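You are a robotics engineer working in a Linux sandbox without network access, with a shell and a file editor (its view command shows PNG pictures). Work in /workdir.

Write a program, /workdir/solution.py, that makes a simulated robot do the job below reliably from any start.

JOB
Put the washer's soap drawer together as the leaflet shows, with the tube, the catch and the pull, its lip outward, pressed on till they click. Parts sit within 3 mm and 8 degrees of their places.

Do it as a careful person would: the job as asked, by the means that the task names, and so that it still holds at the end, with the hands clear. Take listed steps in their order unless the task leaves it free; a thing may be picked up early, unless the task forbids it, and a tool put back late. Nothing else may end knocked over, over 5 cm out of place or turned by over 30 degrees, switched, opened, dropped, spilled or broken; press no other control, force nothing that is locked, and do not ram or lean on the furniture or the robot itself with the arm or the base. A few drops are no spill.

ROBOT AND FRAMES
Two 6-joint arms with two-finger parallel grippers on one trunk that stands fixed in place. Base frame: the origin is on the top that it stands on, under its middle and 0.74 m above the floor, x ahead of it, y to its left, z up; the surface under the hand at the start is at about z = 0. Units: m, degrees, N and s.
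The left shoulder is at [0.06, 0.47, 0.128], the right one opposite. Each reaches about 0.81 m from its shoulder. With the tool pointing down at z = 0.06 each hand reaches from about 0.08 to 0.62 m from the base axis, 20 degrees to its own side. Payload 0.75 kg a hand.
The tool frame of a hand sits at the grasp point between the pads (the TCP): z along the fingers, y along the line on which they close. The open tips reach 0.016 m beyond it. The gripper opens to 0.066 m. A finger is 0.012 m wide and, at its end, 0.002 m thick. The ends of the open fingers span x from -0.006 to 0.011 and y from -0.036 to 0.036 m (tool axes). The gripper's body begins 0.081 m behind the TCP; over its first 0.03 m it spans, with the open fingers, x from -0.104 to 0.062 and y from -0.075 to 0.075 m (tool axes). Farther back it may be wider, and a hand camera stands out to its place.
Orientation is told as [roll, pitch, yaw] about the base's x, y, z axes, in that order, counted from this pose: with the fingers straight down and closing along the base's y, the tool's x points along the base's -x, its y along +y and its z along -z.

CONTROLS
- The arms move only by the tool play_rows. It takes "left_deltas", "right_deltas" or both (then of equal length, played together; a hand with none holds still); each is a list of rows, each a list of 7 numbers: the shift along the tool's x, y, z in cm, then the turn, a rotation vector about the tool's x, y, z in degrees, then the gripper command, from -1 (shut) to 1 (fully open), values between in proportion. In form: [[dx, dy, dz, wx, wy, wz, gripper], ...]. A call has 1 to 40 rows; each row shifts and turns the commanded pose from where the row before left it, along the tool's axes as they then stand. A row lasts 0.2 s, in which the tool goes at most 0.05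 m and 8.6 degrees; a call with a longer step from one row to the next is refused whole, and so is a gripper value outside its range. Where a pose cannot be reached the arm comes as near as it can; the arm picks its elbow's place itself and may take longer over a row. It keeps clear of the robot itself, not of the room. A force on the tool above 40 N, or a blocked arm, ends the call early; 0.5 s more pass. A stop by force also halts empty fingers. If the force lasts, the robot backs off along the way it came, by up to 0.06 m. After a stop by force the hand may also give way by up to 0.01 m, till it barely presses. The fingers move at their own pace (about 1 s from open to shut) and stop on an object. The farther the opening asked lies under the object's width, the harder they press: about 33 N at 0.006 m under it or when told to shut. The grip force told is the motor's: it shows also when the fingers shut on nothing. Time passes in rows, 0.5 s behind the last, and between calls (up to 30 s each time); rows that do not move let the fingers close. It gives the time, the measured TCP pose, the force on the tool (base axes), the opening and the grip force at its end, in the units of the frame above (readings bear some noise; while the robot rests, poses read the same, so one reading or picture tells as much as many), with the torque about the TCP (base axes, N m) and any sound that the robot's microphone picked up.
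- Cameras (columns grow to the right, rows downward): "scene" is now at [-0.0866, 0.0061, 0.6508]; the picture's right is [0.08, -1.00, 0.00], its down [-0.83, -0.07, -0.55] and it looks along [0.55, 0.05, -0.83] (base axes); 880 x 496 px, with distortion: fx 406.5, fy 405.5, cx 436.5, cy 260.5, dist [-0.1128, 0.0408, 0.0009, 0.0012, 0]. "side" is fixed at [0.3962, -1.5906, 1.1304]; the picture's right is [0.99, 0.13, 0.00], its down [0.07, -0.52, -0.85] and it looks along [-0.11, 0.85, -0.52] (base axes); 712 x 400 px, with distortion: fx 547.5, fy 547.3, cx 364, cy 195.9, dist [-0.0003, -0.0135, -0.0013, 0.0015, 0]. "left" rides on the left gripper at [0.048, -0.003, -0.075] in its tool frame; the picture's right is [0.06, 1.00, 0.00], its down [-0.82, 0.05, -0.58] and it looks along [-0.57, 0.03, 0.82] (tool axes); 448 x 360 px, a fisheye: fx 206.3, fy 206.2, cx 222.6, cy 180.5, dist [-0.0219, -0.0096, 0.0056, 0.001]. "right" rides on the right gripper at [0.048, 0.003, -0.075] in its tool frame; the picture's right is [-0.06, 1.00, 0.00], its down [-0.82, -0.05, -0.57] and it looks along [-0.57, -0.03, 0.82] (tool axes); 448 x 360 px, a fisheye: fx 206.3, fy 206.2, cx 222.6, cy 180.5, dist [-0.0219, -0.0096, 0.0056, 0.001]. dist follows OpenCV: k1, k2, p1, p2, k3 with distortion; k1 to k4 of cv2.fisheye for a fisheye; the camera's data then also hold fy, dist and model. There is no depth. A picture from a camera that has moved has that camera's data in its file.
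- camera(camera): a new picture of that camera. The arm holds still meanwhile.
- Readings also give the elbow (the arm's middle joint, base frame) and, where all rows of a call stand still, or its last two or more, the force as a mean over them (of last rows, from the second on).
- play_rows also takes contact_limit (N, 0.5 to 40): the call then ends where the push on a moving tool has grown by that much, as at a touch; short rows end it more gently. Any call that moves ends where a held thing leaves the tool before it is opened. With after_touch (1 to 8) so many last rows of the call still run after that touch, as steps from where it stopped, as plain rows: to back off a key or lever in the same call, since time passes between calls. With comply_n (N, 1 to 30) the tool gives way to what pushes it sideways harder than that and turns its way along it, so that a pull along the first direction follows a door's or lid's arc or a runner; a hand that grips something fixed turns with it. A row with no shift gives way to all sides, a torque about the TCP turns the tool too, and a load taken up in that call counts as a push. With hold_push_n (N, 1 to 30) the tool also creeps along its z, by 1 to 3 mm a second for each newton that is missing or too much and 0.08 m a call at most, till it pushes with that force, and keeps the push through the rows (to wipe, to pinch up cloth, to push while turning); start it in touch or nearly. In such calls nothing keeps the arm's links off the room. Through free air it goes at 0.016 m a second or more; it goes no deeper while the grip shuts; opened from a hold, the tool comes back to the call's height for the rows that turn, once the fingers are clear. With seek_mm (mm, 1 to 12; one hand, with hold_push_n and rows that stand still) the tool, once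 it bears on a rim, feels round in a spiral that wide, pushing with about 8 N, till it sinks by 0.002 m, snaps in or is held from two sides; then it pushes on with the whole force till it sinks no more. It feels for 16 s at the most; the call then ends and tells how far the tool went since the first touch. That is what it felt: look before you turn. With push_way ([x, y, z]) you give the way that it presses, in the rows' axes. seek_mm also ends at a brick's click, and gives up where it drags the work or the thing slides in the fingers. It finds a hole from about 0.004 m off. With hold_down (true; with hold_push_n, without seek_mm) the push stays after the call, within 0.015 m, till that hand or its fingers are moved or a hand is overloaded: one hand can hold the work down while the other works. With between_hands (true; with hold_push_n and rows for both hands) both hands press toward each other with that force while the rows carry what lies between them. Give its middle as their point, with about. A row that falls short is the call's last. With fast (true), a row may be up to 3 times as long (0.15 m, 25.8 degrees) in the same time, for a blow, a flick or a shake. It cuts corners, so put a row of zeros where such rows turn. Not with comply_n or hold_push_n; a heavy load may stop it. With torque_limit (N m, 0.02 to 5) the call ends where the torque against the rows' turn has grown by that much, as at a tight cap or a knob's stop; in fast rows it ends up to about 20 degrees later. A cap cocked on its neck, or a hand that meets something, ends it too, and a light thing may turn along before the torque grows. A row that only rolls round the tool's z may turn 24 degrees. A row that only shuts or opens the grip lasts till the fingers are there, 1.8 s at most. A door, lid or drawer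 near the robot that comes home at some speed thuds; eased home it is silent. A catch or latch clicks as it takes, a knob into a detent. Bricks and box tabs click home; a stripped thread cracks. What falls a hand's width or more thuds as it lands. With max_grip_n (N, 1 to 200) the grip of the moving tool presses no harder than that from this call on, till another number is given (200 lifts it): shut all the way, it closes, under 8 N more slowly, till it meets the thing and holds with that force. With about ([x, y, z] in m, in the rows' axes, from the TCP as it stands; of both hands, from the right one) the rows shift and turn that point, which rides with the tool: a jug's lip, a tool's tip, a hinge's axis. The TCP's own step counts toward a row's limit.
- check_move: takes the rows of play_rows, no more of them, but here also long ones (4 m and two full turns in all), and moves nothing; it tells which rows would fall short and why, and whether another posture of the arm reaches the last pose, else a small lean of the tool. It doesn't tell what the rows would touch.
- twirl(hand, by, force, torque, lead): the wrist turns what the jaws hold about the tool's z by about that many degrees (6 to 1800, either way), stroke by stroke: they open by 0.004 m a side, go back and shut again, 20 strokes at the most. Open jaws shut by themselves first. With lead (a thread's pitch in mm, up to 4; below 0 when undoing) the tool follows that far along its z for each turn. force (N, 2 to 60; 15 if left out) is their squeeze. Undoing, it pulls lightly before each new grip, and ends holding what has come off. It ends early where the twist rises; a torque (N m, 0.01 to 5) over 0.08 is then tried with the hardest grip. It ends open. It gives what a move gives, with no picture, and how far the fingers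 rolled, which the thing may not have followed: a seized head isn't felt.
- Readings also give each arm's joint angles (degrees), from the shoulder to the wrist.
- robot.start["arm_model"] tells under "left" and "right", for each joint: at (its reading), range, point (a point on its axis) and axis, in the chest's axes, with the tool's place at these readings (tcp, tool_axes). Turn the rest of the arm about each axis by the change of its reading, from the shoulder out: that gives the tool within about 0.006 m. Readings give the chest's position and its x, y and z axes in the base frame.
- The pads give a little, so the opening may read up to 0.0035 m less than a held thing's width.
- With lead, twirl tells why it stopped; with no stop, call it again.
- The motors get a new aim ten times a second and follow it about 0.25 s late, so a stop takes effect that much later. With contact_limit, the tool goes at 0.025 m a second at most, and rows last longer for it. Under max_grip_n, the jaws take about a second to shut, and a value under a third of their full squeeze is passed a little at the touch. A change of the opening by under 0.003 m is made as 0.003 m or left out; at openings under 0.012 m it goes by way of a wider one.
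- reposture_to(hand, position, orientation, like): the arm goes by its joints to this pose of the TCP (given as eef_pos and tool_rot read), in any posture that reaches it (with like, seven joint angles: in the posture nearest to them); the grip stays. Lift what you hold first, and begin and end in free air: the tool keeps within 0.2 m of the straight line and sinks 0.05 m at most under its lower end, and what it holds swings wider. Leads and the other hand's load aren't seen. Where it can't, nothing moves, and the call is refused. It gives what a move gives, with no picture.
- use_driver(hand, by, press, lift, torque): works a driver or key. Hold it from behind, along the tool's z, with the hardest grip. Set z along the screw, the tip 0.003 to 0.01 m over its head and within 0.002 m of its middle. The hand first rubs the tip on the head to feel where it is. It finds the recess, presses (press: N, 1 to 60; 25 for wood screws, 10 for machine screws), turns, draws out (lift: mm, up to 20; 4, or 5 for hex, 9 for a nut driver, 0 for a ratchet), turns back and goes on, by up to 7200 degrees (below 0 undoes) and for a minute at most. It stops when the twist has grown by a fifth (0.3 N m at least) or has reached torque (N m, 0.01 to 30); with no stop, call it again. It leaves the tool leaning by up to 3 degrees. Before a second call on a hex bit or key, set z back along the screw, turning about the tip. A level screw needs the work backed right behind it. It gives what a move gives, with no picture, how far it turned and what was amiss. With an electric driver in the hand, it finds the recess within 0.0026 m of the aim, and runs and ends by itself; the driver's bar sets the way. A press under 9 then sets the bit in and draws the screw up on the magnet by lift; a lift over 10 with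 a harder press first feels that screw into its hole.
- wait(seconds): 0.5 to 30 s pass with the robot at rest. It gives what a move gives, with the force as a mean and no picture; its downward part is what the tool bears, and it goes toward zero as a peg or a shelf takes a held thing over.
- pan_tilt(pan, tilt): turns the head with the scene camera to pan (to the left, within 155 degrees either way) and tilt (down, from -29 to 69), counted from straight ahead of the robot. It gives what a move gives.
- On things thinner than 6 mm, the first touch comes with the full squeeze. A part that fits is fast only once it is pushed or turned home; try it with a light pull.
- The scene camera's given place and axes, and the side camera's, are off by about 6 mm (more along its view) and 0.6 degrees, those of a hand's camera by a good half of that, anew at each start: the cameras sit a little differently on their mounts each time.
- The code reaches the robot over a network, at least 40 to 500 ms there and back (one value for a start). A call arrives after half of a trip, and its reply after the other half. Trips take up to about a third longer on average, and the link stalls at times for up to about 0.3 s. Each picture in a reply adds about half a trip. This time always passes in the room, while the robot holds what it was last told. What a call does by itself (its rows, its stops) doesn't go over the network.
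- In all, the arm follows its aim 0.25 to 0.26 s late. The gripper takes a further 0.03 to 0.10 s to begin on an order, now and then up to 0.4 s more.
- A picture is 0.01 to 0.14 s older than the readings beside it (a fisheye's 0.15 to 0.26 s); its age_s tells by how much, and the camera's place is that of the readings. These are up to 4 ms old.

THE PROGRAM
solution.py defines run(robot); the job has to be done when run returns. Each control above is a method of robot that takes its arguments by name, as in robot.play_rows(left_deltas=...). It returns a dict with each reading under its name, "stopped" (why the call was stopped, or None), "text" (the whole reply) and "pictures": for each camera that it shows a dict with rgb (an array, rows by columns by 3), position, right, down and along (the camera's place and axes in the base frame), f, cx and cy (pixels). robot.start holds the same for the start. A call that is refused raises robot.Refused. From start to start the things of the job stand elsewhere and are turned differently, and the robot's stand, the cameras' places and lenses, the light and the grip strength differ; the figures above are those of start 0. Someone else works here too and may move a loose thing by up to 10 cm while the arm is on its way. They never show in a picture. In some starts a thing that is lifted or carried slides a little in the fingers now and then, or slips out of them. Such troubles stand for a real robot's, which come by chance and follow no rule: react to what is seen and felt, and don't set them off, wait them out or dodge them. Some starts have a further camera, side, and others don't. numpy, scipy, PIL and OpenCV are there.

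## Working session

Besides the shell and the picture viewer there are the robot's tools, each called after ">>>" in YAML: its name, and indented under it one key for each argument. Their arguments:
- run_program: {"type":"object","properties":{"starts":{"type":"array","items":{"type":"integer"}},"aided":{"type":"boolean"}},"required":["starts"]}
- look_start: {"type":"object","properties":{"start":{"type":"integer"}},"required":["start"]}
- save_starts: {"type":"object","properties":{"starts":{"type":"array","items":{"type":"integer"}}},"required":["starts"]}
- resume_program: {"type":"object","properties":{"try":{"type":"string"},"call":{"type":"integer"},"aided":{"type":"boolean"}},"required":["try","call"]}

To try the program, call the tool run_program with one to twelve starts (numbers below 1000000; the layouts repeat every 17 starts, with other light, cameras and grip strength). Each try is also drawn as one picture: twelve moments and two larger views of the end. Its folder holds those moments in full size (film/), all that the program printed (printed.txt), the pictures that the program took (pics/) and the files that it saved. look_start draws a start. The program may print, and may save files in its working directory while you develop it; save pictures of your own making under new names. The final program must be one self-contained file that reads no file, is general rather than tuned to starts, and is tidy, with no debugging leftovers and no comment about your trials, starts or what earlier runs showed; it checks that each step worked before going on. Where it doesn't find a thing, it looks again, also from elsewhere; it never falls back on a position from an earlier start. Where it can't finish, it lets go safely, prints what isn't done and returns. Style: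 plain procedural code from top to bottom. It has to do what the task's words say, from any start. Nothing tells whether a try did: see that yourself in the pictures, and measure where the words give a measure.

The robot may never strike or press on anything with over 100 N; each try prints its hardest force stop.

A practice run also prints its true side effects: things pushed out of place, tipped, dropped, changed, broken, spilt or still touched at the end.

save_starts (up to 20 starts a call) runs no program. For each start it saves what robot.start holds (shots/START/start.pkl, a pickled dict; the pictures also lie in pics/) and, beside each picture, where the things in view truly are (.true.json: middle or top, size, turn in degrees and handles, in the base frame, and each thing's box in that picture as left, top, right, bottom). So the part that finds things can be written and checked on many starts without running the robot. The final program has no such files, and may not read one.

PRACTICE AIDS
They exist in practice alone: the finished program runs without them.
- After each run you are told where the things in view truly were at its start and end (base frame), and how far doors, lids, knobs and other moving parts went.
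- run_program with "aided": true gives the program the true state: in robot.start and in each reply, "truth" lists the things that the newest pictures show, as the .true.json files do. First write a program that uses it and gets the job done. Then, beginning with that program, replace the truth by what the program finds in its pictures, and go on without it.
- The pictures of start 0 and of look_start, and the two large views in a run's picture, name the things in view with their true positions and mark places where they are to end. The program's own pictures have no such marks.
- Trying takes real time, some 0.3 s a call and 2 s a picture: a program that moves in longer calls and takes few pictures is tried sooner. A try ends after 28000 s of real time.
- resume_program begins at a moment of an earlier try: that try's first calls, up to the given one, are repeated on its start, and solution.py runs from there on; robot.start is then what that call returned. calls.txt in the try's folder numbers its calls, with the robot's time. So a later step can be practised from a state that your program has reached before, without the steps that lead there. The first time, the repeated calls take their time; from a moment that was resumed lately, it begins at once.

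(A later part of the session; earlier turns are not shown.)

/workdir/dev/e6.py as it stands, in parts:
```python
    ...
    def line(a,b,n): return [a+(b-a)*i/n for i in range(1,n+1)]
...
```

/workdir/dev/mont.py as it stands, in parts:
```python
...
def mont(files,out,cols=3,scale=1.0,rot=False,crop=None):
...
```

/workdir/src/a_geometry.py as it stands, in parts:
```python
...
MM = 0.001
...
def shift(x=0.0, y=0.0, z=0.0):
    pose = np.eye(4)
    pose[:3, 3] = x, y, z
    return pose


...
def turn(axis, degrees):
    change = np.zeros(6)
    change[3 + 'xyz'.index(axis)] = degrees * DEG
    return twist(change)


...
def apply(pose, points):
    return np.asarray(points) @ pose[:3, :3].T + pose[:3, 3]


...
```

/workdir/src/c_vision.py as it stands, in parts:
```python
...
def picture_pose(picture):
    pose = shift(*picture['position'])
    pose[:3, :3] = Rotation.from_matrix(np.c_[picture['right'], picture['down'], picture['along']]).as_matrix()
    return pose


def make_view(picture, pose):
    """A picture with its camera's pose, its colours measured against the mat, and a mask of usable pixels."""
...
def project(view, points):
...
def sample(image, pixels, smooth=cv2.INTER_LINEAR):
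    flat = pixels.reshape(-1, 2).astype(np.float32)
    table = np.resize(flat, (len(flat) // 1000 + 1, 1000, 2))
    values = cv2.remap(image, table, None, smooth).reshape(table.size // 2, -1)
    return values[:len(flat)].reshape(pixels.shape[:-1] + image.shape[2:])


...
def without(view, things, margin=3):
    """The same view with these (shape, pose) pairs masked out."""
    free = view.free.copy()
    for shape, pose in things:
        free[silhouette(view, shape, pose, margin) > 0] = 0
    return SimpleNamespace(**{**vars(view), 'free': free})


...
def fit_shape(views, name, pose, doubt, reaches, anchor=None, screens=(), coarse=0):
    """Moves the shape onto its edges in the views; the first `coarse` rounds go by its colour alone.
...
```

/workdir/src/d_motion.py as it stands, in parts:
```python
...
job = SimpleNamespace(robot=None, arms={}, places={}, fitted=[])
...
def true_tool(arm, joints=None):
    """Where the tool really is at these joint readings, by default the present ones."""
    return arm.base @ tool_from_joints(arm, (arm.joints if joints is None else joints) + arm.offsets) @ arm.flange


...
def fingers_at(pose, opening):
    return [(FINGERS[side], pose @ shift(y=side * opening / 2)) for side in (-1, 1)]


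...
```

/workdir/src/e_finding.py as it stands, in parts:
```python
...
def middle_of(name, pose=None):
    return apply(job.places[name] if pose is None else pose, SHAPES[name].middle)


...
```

View /workdir/pics/m.png

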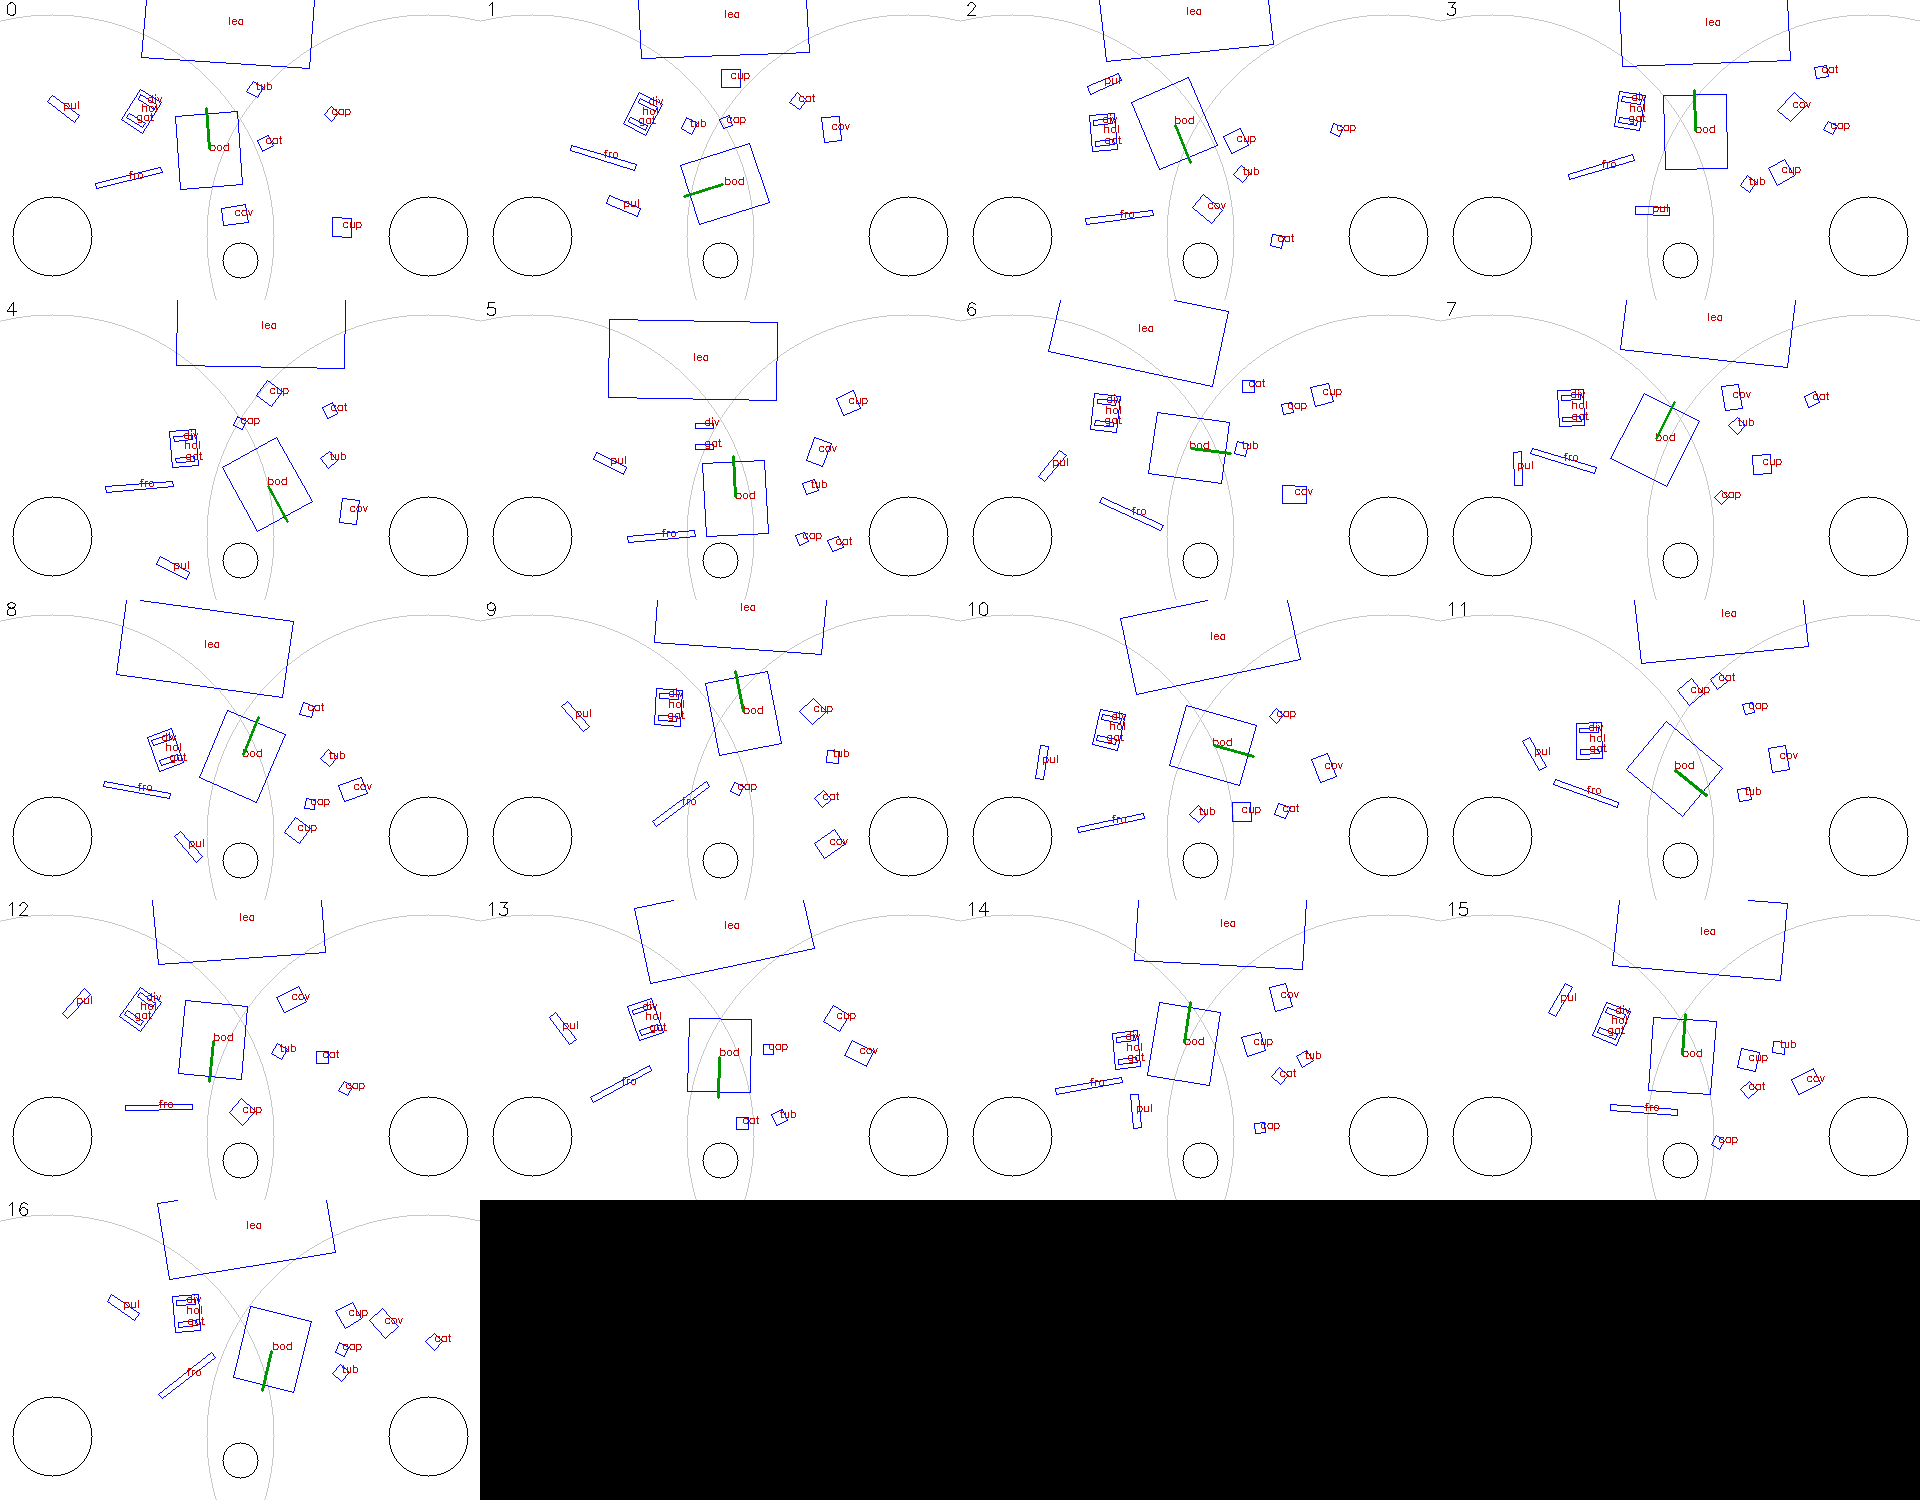

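```bash
cd /workdir; cat >> dev/lib.py <<'E'
import re
def load(run,n):
    d=pickle.load(open(f'/workdir/runs/{run}/raw/{n:04d}.pkl','rb')); job.arms,job.places,job.fitted=d['arms'],d['places'],d['fitted']
    for k,v in d.get('job',{}).items(): setattr(job,k,v)
    if d['cam']=='scene': return d,None,make_view(d['pic'],picture_pose(d['pic']))
    arm=job.arms[d['cam']]; t=true_tool(arm); return d,arm,without(make_view(d['pic'],t@arm.mount),fingers_at(t,arm.width),2)
def calls(run,pat): return [(int(m[1]),m[2]) for m in re.finditer(r'\[(\d+) \d+s\] shown \d+ ('+pat+'.*)',open(f'/workdir/runs/{run}/notes.txt').read())]
def rect(view,T,hx,hy,s=10):
    x,y=np.meshgrid(np.arange(-hx,hx,1/s),np.arange(hy,-hy,-1/s))
    return sample(view.lens['rgb'].astype(np.float32),project(view,apply(T,np.dstack([x,y,0*x])*MM)),cv2.INTER_CUBIC)
def bgr(im,g=0.6): return (255*(im[:,:,::-1].clip(0,255)/255.)**g).astype(np.uint8).copy()
E
cat > dev/t.py <<'E'
exec(open('/workdir/dev/lib.py').read())
ims=[]
for run,ns in (('012_start5',(66,68,86,88)),('020_start13',(68,70,95,97)),('020_start5',(116,118)),('020_start1',(118,120))):
    for n in ns:
        try: d,arm,v=load(run,n)
        except Exception as e: print(run,n,e); continue
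        T=true_tool(arm)@arm.hold if arm.load else job.places['tube']
        T,f=fit_shape([v],'tube',T,(2,2,4,1,1,1),(4,3,2,2))
        im=rect(v,T@shift(z=0.0397),11,11); 
        g=im.mean(2); yy,xx=np.indices(g.shape); r=np.hypot(xx-110,yy-110)/10
        print(run,n,round(f,2),[int(np.median(g[np.abs(r-q)<0.25])) for q in np.arange(0.5,9.1,0.5)])
        im=bgr(im); cv2.putText(im,f'{run} {n}',(2,12),0,0.45,(0,255,255)); ims.append(im)
mont(ims,'pics/m.png',6)
E
python dev/t.py; grep -h "hold \(tube\|front\|pull\|catch\) \[" runs/020_start1/notes.txt | sed 's/  */ /g' | awk '{print}' | cut -c1-100 | head -70
```

```text
012_start5 66 0.9 [1, 2, 1, 1, 2, 1, 2, 3, 5, 11, 18, 20, 20, 21, 58, 115, 142, 142]
012_start5 68 0.96 [1, 1, 1, 1, 2, 2, 4, 13, 37, 79, 110, 122, 124, 125, 126, 116, 122, 133]
012_start5 86 1.0 [5, 3, 1, 1, 1, 3, 5, 11, 18, 27, 35, 31, 29, 37, 52, 67, 62, 50]
012_start5 88 0.98 [2, 2, 2, 2, 2, 2, 3, 4, 8, 13, 18, 18, 16, 22, 37, 51, 56, 51]
020_start13 68 0.91 [0, 0, 1, 1, 1, 1, 1, 4, 12, 17, 19, 18, 17, 22, 46, 74, 92, 97]
020_start13 70 0.98 [7, 7, 7, 6, 6, 6, 7, 30, 64, 86, 92, 90, 88, 86, 76, 64, 67, 80]
020_start13 95 0.99 [1, 2, 2, 3, 2, 2, 1, 6, 18, 26, 29, 27, 25, 31, 49, 65, 61, 49]
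020_start13 97 1.0 [0, 1, 1, 1, 1, 1, 1, 3, 9, 16, 20, 20, 19, 23, 38, 54, 56, 50]
020_start5 116 [Errno 2] No such file or directory: '/workdir/runs/020_start5/raw/0116.pkl'
020_start5 118 0.98 [1, 1, 3, 3, 3, 2, 2, 8, 21, 30, 26, 24, 24, 33, 45, 55, 55, 44]
020_start1 118 [Errno 2] No such file or directory: '/workdir/runs/020_start1/raw/0118.pkl'
020_start1 120 0.99 [2, 2, 3, 3, 3, 2, 2, 9, 27, 38, 36, 35, 35, 38, 46, 64, 66, 57]
[67 157s] hold tube [-0.18 -0.08 -0.2 -0.02 -0.04 -0.36] 14.60 0.94
[69 160s] hold tube [ 0.04 -0.09 -0.05 0.01 -0. -0.09] 14.60 0.75
[92 201s] hold tube [ 0.35 0.48 -0.15 -0.09 0.02 0.05] 14.60 0.59
[94 209s] hold tube [ 0.56 -0.19 -0.47 0.05 0.26 -0.33] 14.60 0.77
[120 258s] hold tube [-0.3 -0.2 -0.28 -0.29 1.14 0.03] 14.60 0.96
[122 262s] hold tube [ 0.35 0.17 -0.62 -0.08 0.45 0.06] 14.60 0.80
[126 269s] hold tube [ 0.57 -0.17 0.1 1.07 -0.81 -0.04] 14.60 0.95
[151 303s] hold tube [ 1.04 0.26 -0.32 -0.18 0.54 0.12] 14.60 0.73
[154 306s] hold tube [ 1.07 0.29 -0.47 -0.2 0.62 0.12] 14.60 0.71
[161 314s] hold tube [-0.56 0.25 -0.13 0.12 4.55 -0.07] 14.60 0.68
[178 343s] hold front [ 0.12 -0.06 1.12 0.21 -1.52 0.1 ] 12.50 0.91
[180 348s] hold front [-0.6 0.09 0.06 -0. -0.97 -0.09] 12.50 0.86
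[184 356s] hold front [-1.85 -0. 5.29 0.11 -1.21 -0.06] 12.50 0.93
[200 377s] hold front [-1.74 -0.01 4.96 0.26 -1.27 -0. ] 12.50 0.89
[208 386s] hold front [-0.9 0.05 5.93 0.3 -0.53 -0.12] 12.50 0.89
[226 417s] hold pull [-0.51 0.21 0.28 0.16 -0.63 -0.15] 18.50 1.00
[228 422s] hold pull [ 0.04 0.02 0.63 0.22 -0.67 0.08] 18.50 0.97
[232 430s] hold pull [ 0.04 0.11 0.45 0.27 -0.55 -0.12] 18.50 0.98
[241 442s] hold pull [ 0.07 0.17 0.57 0.02 -1.49 -0.07] 18.50 0.95
[244 446s] hold pull [ 0.1 0.13 0.46 -0.01 -1.34 -0.06] 18.50 0.98
[254 459s] hold pull [ 0.05 0.06 0.59 -0.01 -1.45 0.16] 18.50 1.00
[256 461s] hold pull [ 0.07 0.18 0.57 0.03 -1.54 -0.09] 18.50 0.92
[263 469s] hold pull [ 0.05 0.03 -0.24 -0.22 -0.99 -0.14] 18.50 0.94
[280 505s] hold catch [-0.35 -0.14 -0.28 0.19 -0.94 0.17] 24.70 1.00
[283 517s] hold catch [-0.2 -0.1 0.16 0.04 1.45 0.18] 24.70 1.00
[304 558s] hold catch [-0.34 0.07 0.21 -0.09 -0.38 -0.05] 14.00 0.91
[306 563s] hold catch [-0.34 -0.1 0.44 -0.04 0.61 0.01] 14.00 0.93
[310 570s] hold catch [-0.28 -0.07 0.46 0.17 0.43 0.13] 14.00 0.90
[320 583s] hold catch [-0.18 -0.03 0.31 0.09 0.78 -0.02] 14.00 0.92
[323 586s] hold catch [-0.14 -0.03 0.21 0.15 0.79 -0.09] 14.00 0.94
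```

View /workdir/pics/m.png

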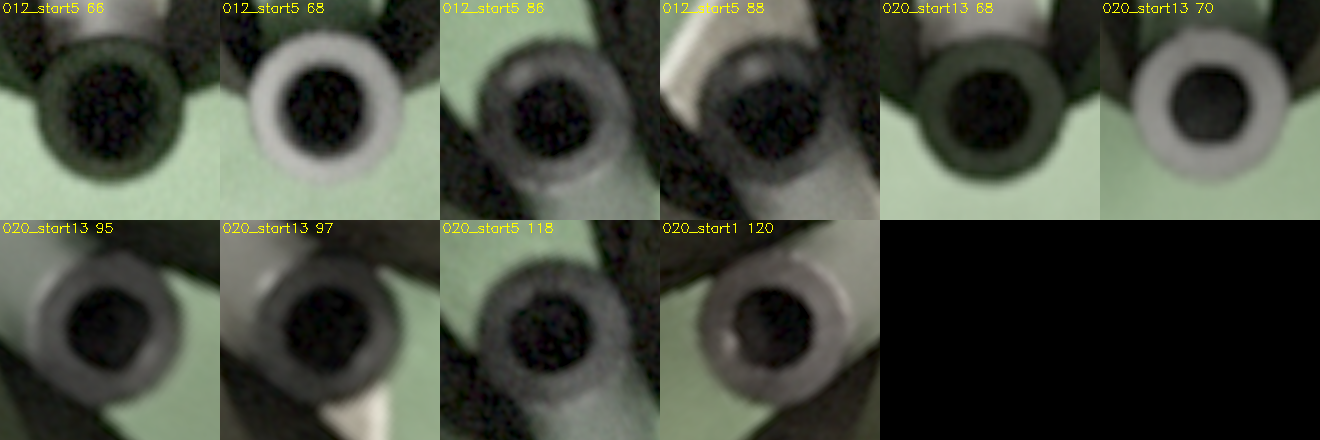

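```bash
cd /workdir; for r in 020_start5 020_start13; do echo $r; grep -hE "hold [a-z]* \[|gripped|left the|Setback|PLAN|STAND" runs/$r/notes.txt | sed 's/  */ /g' | cut -c1-110; done; sed -n '/PLAN front/,$p' runs/020_start5/notes.txt | grep -v shown | sed 's/  */ /g' | cut -c1-200 | tail -22
```

```text
020_start5
[54 106s] STAND tube right 0.24 [ 0.19 -0.23 0.01] [ 60.06 10.79 122.91 5.06 47.48 -52.43] [ 63.23 11.33 122.2
[65 130s] gripped 14.50 15.00 [0.21 0.08 0.36 0.12 0.17 0.2 ]
[67 131s] hold tube [-0.15 -0.09 -0.48 0.05 -0.72 0.59] 14.50 0.73
[69 134s] hold tube [ 0.03 0.05 -0.35 0.04 -0.48 -0.3 ] 14.50 0.74
[79 147s] STAND tube right 1.05 [ 0.17 -0.2 0. ] [ 91.35 27.24 115.05 -34.93 71.93 143.99] [45.95 34.97 96.72 
[91 170s] gripped 14.50 15.00 [-0.03 -0.85 0.67 0.24 -0.31 -0.13]
[93 171s] hold tube [-0.27 -0.01 -0.16 -0.23 -1.29 -0.51] 14.50 0.81
[95 177s] hold tube [-0.11 -0.28 0.04 0.17 1.15 0.24] 14.50 0.88
[105 190s] PLAN tube right 0.07 0.00 210
[116 212s] gripped 14.70 15.00 [ 0.98 -0.05 1.16 0.07 -0.1 -0.03]
[118 214s] hold tube [-0.81 -0.11 -0.35 0.05 1.44 0.01] 14.70 0.98
[120 217s] hold tube [ 0.14 0.04 -0.4 -0.16 -0.05 0.01] 14.70 0.90
[124 223s] hold tube [ 0.28 -0.35 -0.2 0.62 0.21 0.03] 14.50 0.82
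[134 234s] hold tube [ 0.19 -0.18 -0.48 0.67 -0.01 0.02] 14.50 0.80
[138 237s] hold tube [ 0.11 -0.25 -0.57 0.66 1.55 0.01] 14.50 0.91
[145 243s] hold tube [ 0.89 -0.29 0.26 0.45 0.77 0.05] 14.70 0.69
[149 248s] PLAN front left 3.18 0.73 0
[161 276s] gripped 12.60 13.80 [-0.42 0.19 0.42 -0.01 -0.2 -0.01]
[163 277s] hold front [-0.2 0.13 -0.08 0.1 -0.99 0.21] 12.60 0.91
[166 287s] hold front [ 0.96 -0.03 -1.38 -0.11 0.5 -0.04] 12.60 0.87
[169 303s] REPLY play_rows ['stopped in row 7 (left hand): the held thing left the tool; the commanded pose is
 raise Setback(reply['stopped'])
<run_path>.Setback: stopped in row 7 (left hand): the held thing left the tool; the commanded pose is now the 
020_start13
[54 110s] STAND tube right 1.97 [ 0.11 -0.14 0. ] [ 63.44 38.67 91.21 25.64 85.25 -148.11] [107.7 26.65 116.48
[66 138s] gripped 14.50 15.00 [ 0.12 -0.22 0.16 0. -0. -0. ]
[68 140s] hold tube [-0.15 -0.17 -0.14 0.02 -0.96 -0.06] 14.50 0.92
[70 146s] hold tube [ 0.34 -0.14 -0.06 -0.02 -0.82 -0.15] 14.50 0.89
[81 161s] PLAN tube right 0.04 0.00 180
[93 182s] gripped 14.70 15.00 [ 0.14 0.02 0.22 -0. 0.1 -0. ]
[95 184s] hold tube [-0. -0.01 -0.18 -0.24 1.06 -0.02] 14.70 0.99
[97 188s] hold tube [ 0.08 0.03 -0.27 0.04 -0.11 -0.01] 14.70 1.00
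[101 194s] hold tube [ 0.38 -0.27 -0.37 0.71 0.12 -0.09] 14.70 0.94
[111 204s] hold tube [-0.34 -0.28 -0.37 0.86 1.21 -0.08] 14.70 0.88
[115 208s] hold tube [-0.36 -0.24 -0.28 0.7 1.57 -0.05] 14.70 0.81
[122 214s] hold tube [ 0.36 -0.3 0.35 0.5 2.05 -0.04] 14.70 0.55
[126 219s] PLAN front left 0.10 0.00 0
[138 243s] gripped 12.60 13.80 [ 0.06 -0.12 0.51 0.21 0.01 0.11]
[140 245s] hold front [-0.22 0.03 0.53 0. -0.97 -0.05] 12.60 0.90
[142 249s] hold front [-2.45 0.04 3.7 -0.18 0.34 0.01] 12.60 0.93
[146 255s] hold front [-2.3 0.05 3.34 -0.08 0.62 0.08] 12.60 0.93
[156 266s] hold front [-2.2 0.06 3.27 0.01 0.64 0.09] 12.60 0.90
[166 275s] hold front [-2.18 0.08 2.88 -0.07 0.25 0.11] 12.60 0.96
[170 280s] PLAN pull left 0.22 0.00 0
[181 299s] gripped 18.40 19.30 [-0.36 -0.02 0.1 0.01 -0.1 0.1 ]
[183 301s] hold pull [-0.39 0.04 -0.69 0.16 -0.47 0.11] 18.40 1.00
[185 307s] hold pull [ 0.01 -0.15 1.03 0.32 -0.22 -0. ] 18.40 1.00
[189 314s] hold pull [-0.03 -0.21 1.3 0.31 -0.5 -0.03] 18.40 1.00
[200 325s] hold pull [-0.04 -0.21 1.28 0.26 -0.5 -0.02] 18.40 1.00
[203 327s] hold pull [-0.01 -0.21 1.19 0.14 -0.06 -0.01] 18.40 1.00
[210 334s] hold pull [ 0.24 -0.22 -0.39 0.02 2.08 -0.28] 18.40 0.96
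[214 338s] STAND catch left 1.53 [0.1 0.12 0.01] [-81.41 54.49 53.13 -12.96 73.14 -73.59] [-77.87 27.32 100.78
[226 358s] gripped 25.10 25.80 [-0.43 0.11 2.16 0.02 0.1 -0.09]
[228 359s] hold catch [-0.86 0.01 0.09 -0.01 1.09 0.12] 25.10 0.98
[230 362s] hold catch [-0.16 -0.09 0.21 -0. 0.45 -0.07] 25.10 0.92
[240 376s] STAND catch left 1.98 [0.09 0.14 0. ] [-107.62 25.21 116.73 54.65 49.41 55.34] [-54.83 27.33 119.29
[252 397s] gripped 25.30 25.80 [-1.1 0.1 -0.45 -0.1 0. 0.23]
[254 399s] hold catch [-0.51 0.12 -0.27 -0.22 0.46 1.12] 25.30 0.81
[256 405s] hold catch [-0.04 0. 0.17 -0.01 0.37 0.11] 25.30 0.97
[266 418s] PLAN catch left 1.55 0.00 0
[281 442s] gripped 14.70 14.60 [ 0.22 0.01 0.59 -0. 0.1 0. ]
[283 443s] hold catch [-0.49 0.08 0.02 -0.16 0.1 0.41] 14.50 0.92
[285 447s] hold catch [ 0.13 -0. -0.14 -0.13 -0.36 0.4 ] 14.50 0.95
[289 454s] hold catch [-0.28 -0.12 0.31 0.2 1.21 -0.09] 14.50 0.95
[301 466s] hold catch [ 0.44 0.05 -1.01 -0.2 2.62 0.5 ] 14.50 0.91
[304 469s] hold catch [ 0.34 -0.07 -0.92 -0.18 2.7 0.06] 14.50 0.94
[311 475s] hold catch [ 0.29 0.08 -0.45 0.01 3.97 -0.38] 14.50 0.86
[166 287s] body False [-0.17 0.33 0.07 -0.02 0.2 0.51] 1.00
[166 287s] travel left [243.64 -29.39 134.43] room 21.44 19.56 0.18 56
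[169 303s] REPLY play_rows ['stopped in row 7 (left hand): the held thing left the tool; the commanded pose is now the measured one'] ['stopped', 'text', 'clock', 'stopped in row 7 (left hand)', 'trut
[169 303s] Traceback (most recent call last):
 File "solution.py", line 1340, in run
 try: _run(_Proxy(robot))
 ~~~~^^^^^^^^^^^^^^^
 File "solution.py", line 1289, in run
 put_in(plan.arm, name, plan.angle)
 ~~~~~~^^^^^^^^^^^^^^^^^^^^^^^^^^^^
 File "solution.py", line 1210, in put_in
 run_up(arm, tool_at(spec.entry), 0.02)
 ~~~~~~^^^^^^^^^^^^^^^^^^^^^^^^^^^^^^^^
 File "solution.py", line 581, in run_up
 follow(arm, [goal - swing * share for share in (1.1, 1, 0.8, 0.6, 0.4, 0.2, 0)], 1)
 ~~~~~~^^^^^^^^^^^^^^^^^^^^^^^^^^^^^^^^^^^^^^^^^^^^^^^^^^^^^^^^^^^^^^^^^^^^^^^^^^^^^
 File "solution.py", line 537, in follow
 return play(arm, commands + commands[-1:] * rest)
 File "solution.py", line 524, in play
 raise Setback(reply['stopped'])
<run_path>.Setback: stopped in row 7 (left hand): the held thing left the tool; the commanded pose is now the measured one
```

```bash
cd /workdir; for r in runs/01[0-9]_*; do python - "$r" <<'E'
import re,sys,os
r=sys.argv[1]
if not os.path.exists(r+'/notes.txt'): sys.exit()
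out=[]
for l in open(r+'/notes.txt'):
    m=re.match(r'\[(\d+) (\d+)s\] hold (\w+) \[\s*(\S+)\s+(\S+)\s+(\S+)',l)
    if m: out.append(f"{m[3]}@{m[2]}:{float(m[6]):.0f}")
if out: print(r,' '.join(out))
E
done; cat runs/020_start5/calls.txt | sed -n '160,172p' | cut -c1-200
```

```text
runs/011_start5 cover@169:-1 cover@171:0 cover@174:0 cover@180:-0 cover@183:0 cover@185:-1 cover@197:-1 divider@226:0 divider@228:0 divider@232:0 divider@238:0 divider@243:0 divider@245:0
runs/012_start5 tube@141:-0 tube@147:-0 tube@183:-0 tube@186:-1 tube@195:-0 tube@202:-0 tube@203:-0 tube@213:0 cap@240:0 cap@243:-0 cap@251:-0 cap@262:-1 cap@266:-1 cover@294:-1 cover@298:0 cover@306:0 cover@315:-2 cover@316:-0 gate@353:0 gate@356:1 gate@364:1 gate@376:1 gate@380:0 divider@412:-0 divider@415:1 divider@421:0 divider@433:-0 divider@437:-0 cup@468:0 cup@473:-0 cup@480:-0 cup@492:-0 cup@496:0 catch@524:-0 catch@530:0 catch@565:0 catch@568:0 catch@576:0 catch@581:-0 catch@583:-0
runs/013_start5 tube@183:-0 tube@186:-1 tube@194:-0 tube@206:-0 tube@208:-0 tube@215:-0 tube@217:-0
160 274.5 s play_rows
161 275.5 s play_rows
162 277.1 s play_rows
163 277.2 s camera
164 286.4 s play_rows
165 287.4 s play_rows
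166 287.5 s camera
167 297.4 s play_rows
168 301.2 s play_rows
169 303.0 s play_rows
```

```bash
cd /workdir; cat > dev/t.py <<'E'
exec(open('/workdir/dev/lib.py').read())
ims=[]
for run in ('020_start5','020_start13','020_start1'):
    for n,t in calls(run,'sight (?:front|pull)')[::2]+calls(run,'seated (?:front|pull)'):
        d,arm,v=load(run,n); name=t.split()[1]
        T=job.places[name]; c=project(v,middle_of(name))
        im=bgr(cv2.getRectSubPix(d['pic']['rgb'],(240,150),tuple(map(float,c))))[::-1,::-1].copy(); im=cv2.resize(im,None,fx=2,fy=2,interpolation=cv2.INTER_CUBIC)
        cv2.putText(im,f'{run} {n} {t}',(2,12),0,0.45,(0,255,255)); ims.append(im)
mont(ims,'pics/m.png',3)
E
python dev/t.py
```

```text
(no output)
```

View /workdir/pics/m.png

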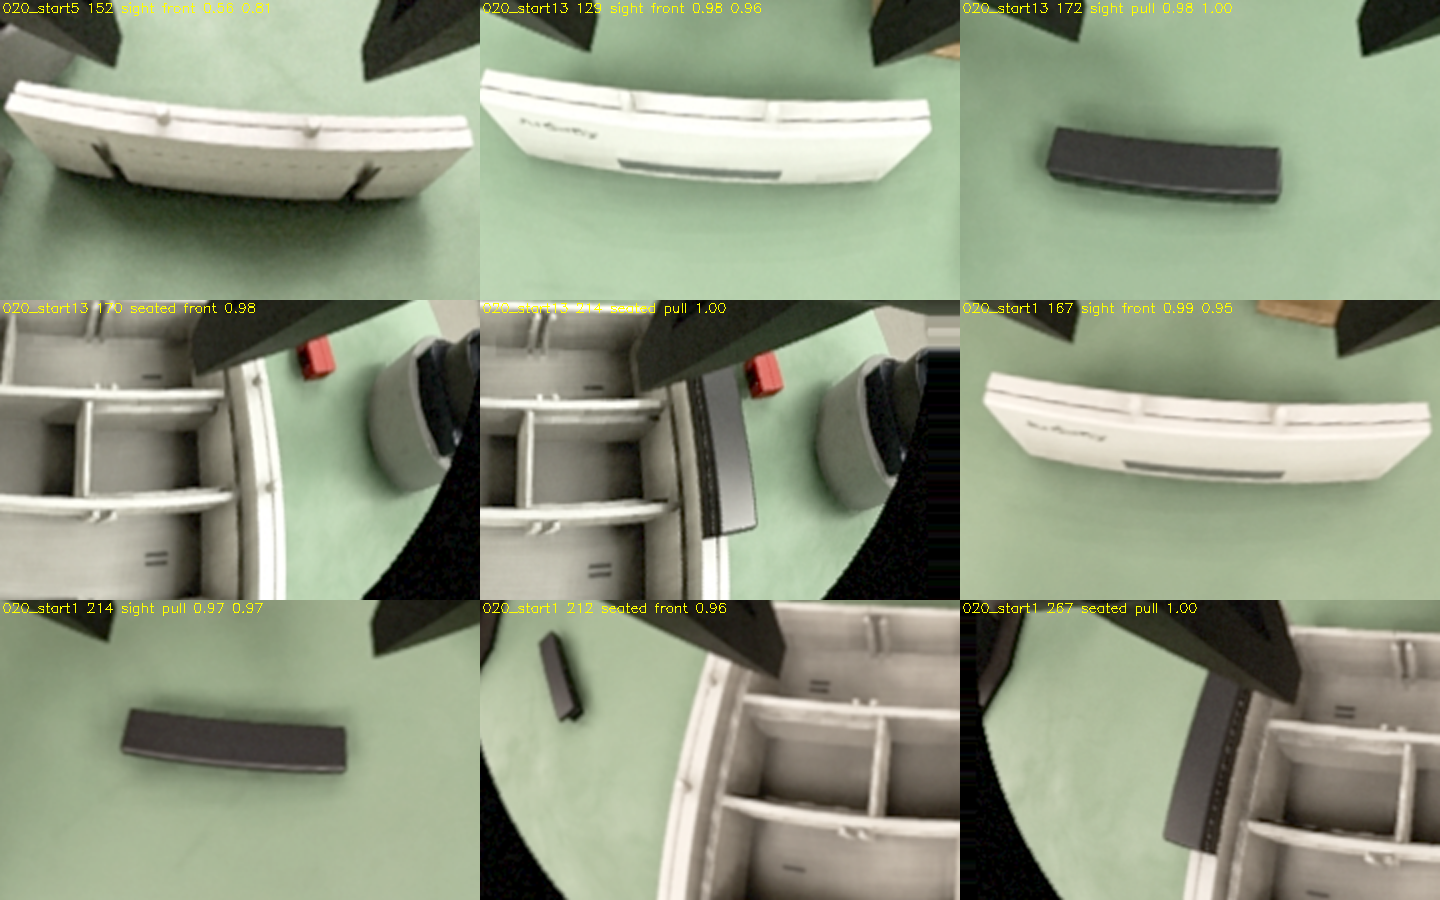

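```bash
cd /workdir; cat > dev/t.py <<'E'
exec(open('/workdir/dev/lib.py').read())
ims=[]
def ticks(im,hx,hy,s):
    for x in range(-int(hx)//10*10,int(hx)+1,10): cv2.line(im,(int((x+hx)*s),0),(int((x+hx)*s),6 if x%50 else 14),(0,0,255))
    for y in range(-int(hy)//5*5,int(hy)+1,5): cv2.line(im,(0,int((hy-y)*s)),(6 if y else 14,int((hy-y)*s)),(0,0,255))
    return im
for run in ('020_start5','020_start13','020_start1'):
    c=calls(run,'sight front'); vs=[load(run,n)[2] for n,_ in c[:2]]
    T=job.places['front']; T,f=fit_shape(vs,'front',T,(5,5,2,.4,.4,8),(4,3,2,2)); print(f,T[:3,3]/MM)
    for v in vs:
        ims.append(ticks(bgr(rect(v,T@shift(z=0.056),90,14,8),0.9),90,14,8))
    if run!='020_start1':
        s=1 if run=='020_start5' else -1
        ims.append(ticks(bgr(rect(vs[0],T@shift(0,s*0.0069,0.028)@turn('x',90),90,32,8),0.9),90,32,8))
cv2.imwrite('pics/m.png',np.vstack(ims[:6]))
E
python dev/t.py
```

```text
0.890920317029803 [ 56.23 145.14  -1.45]
0.9447276731615326 [180.54 250.76  -0.21]
0.9312768472803454 [249.98 301.87   0.87]
```

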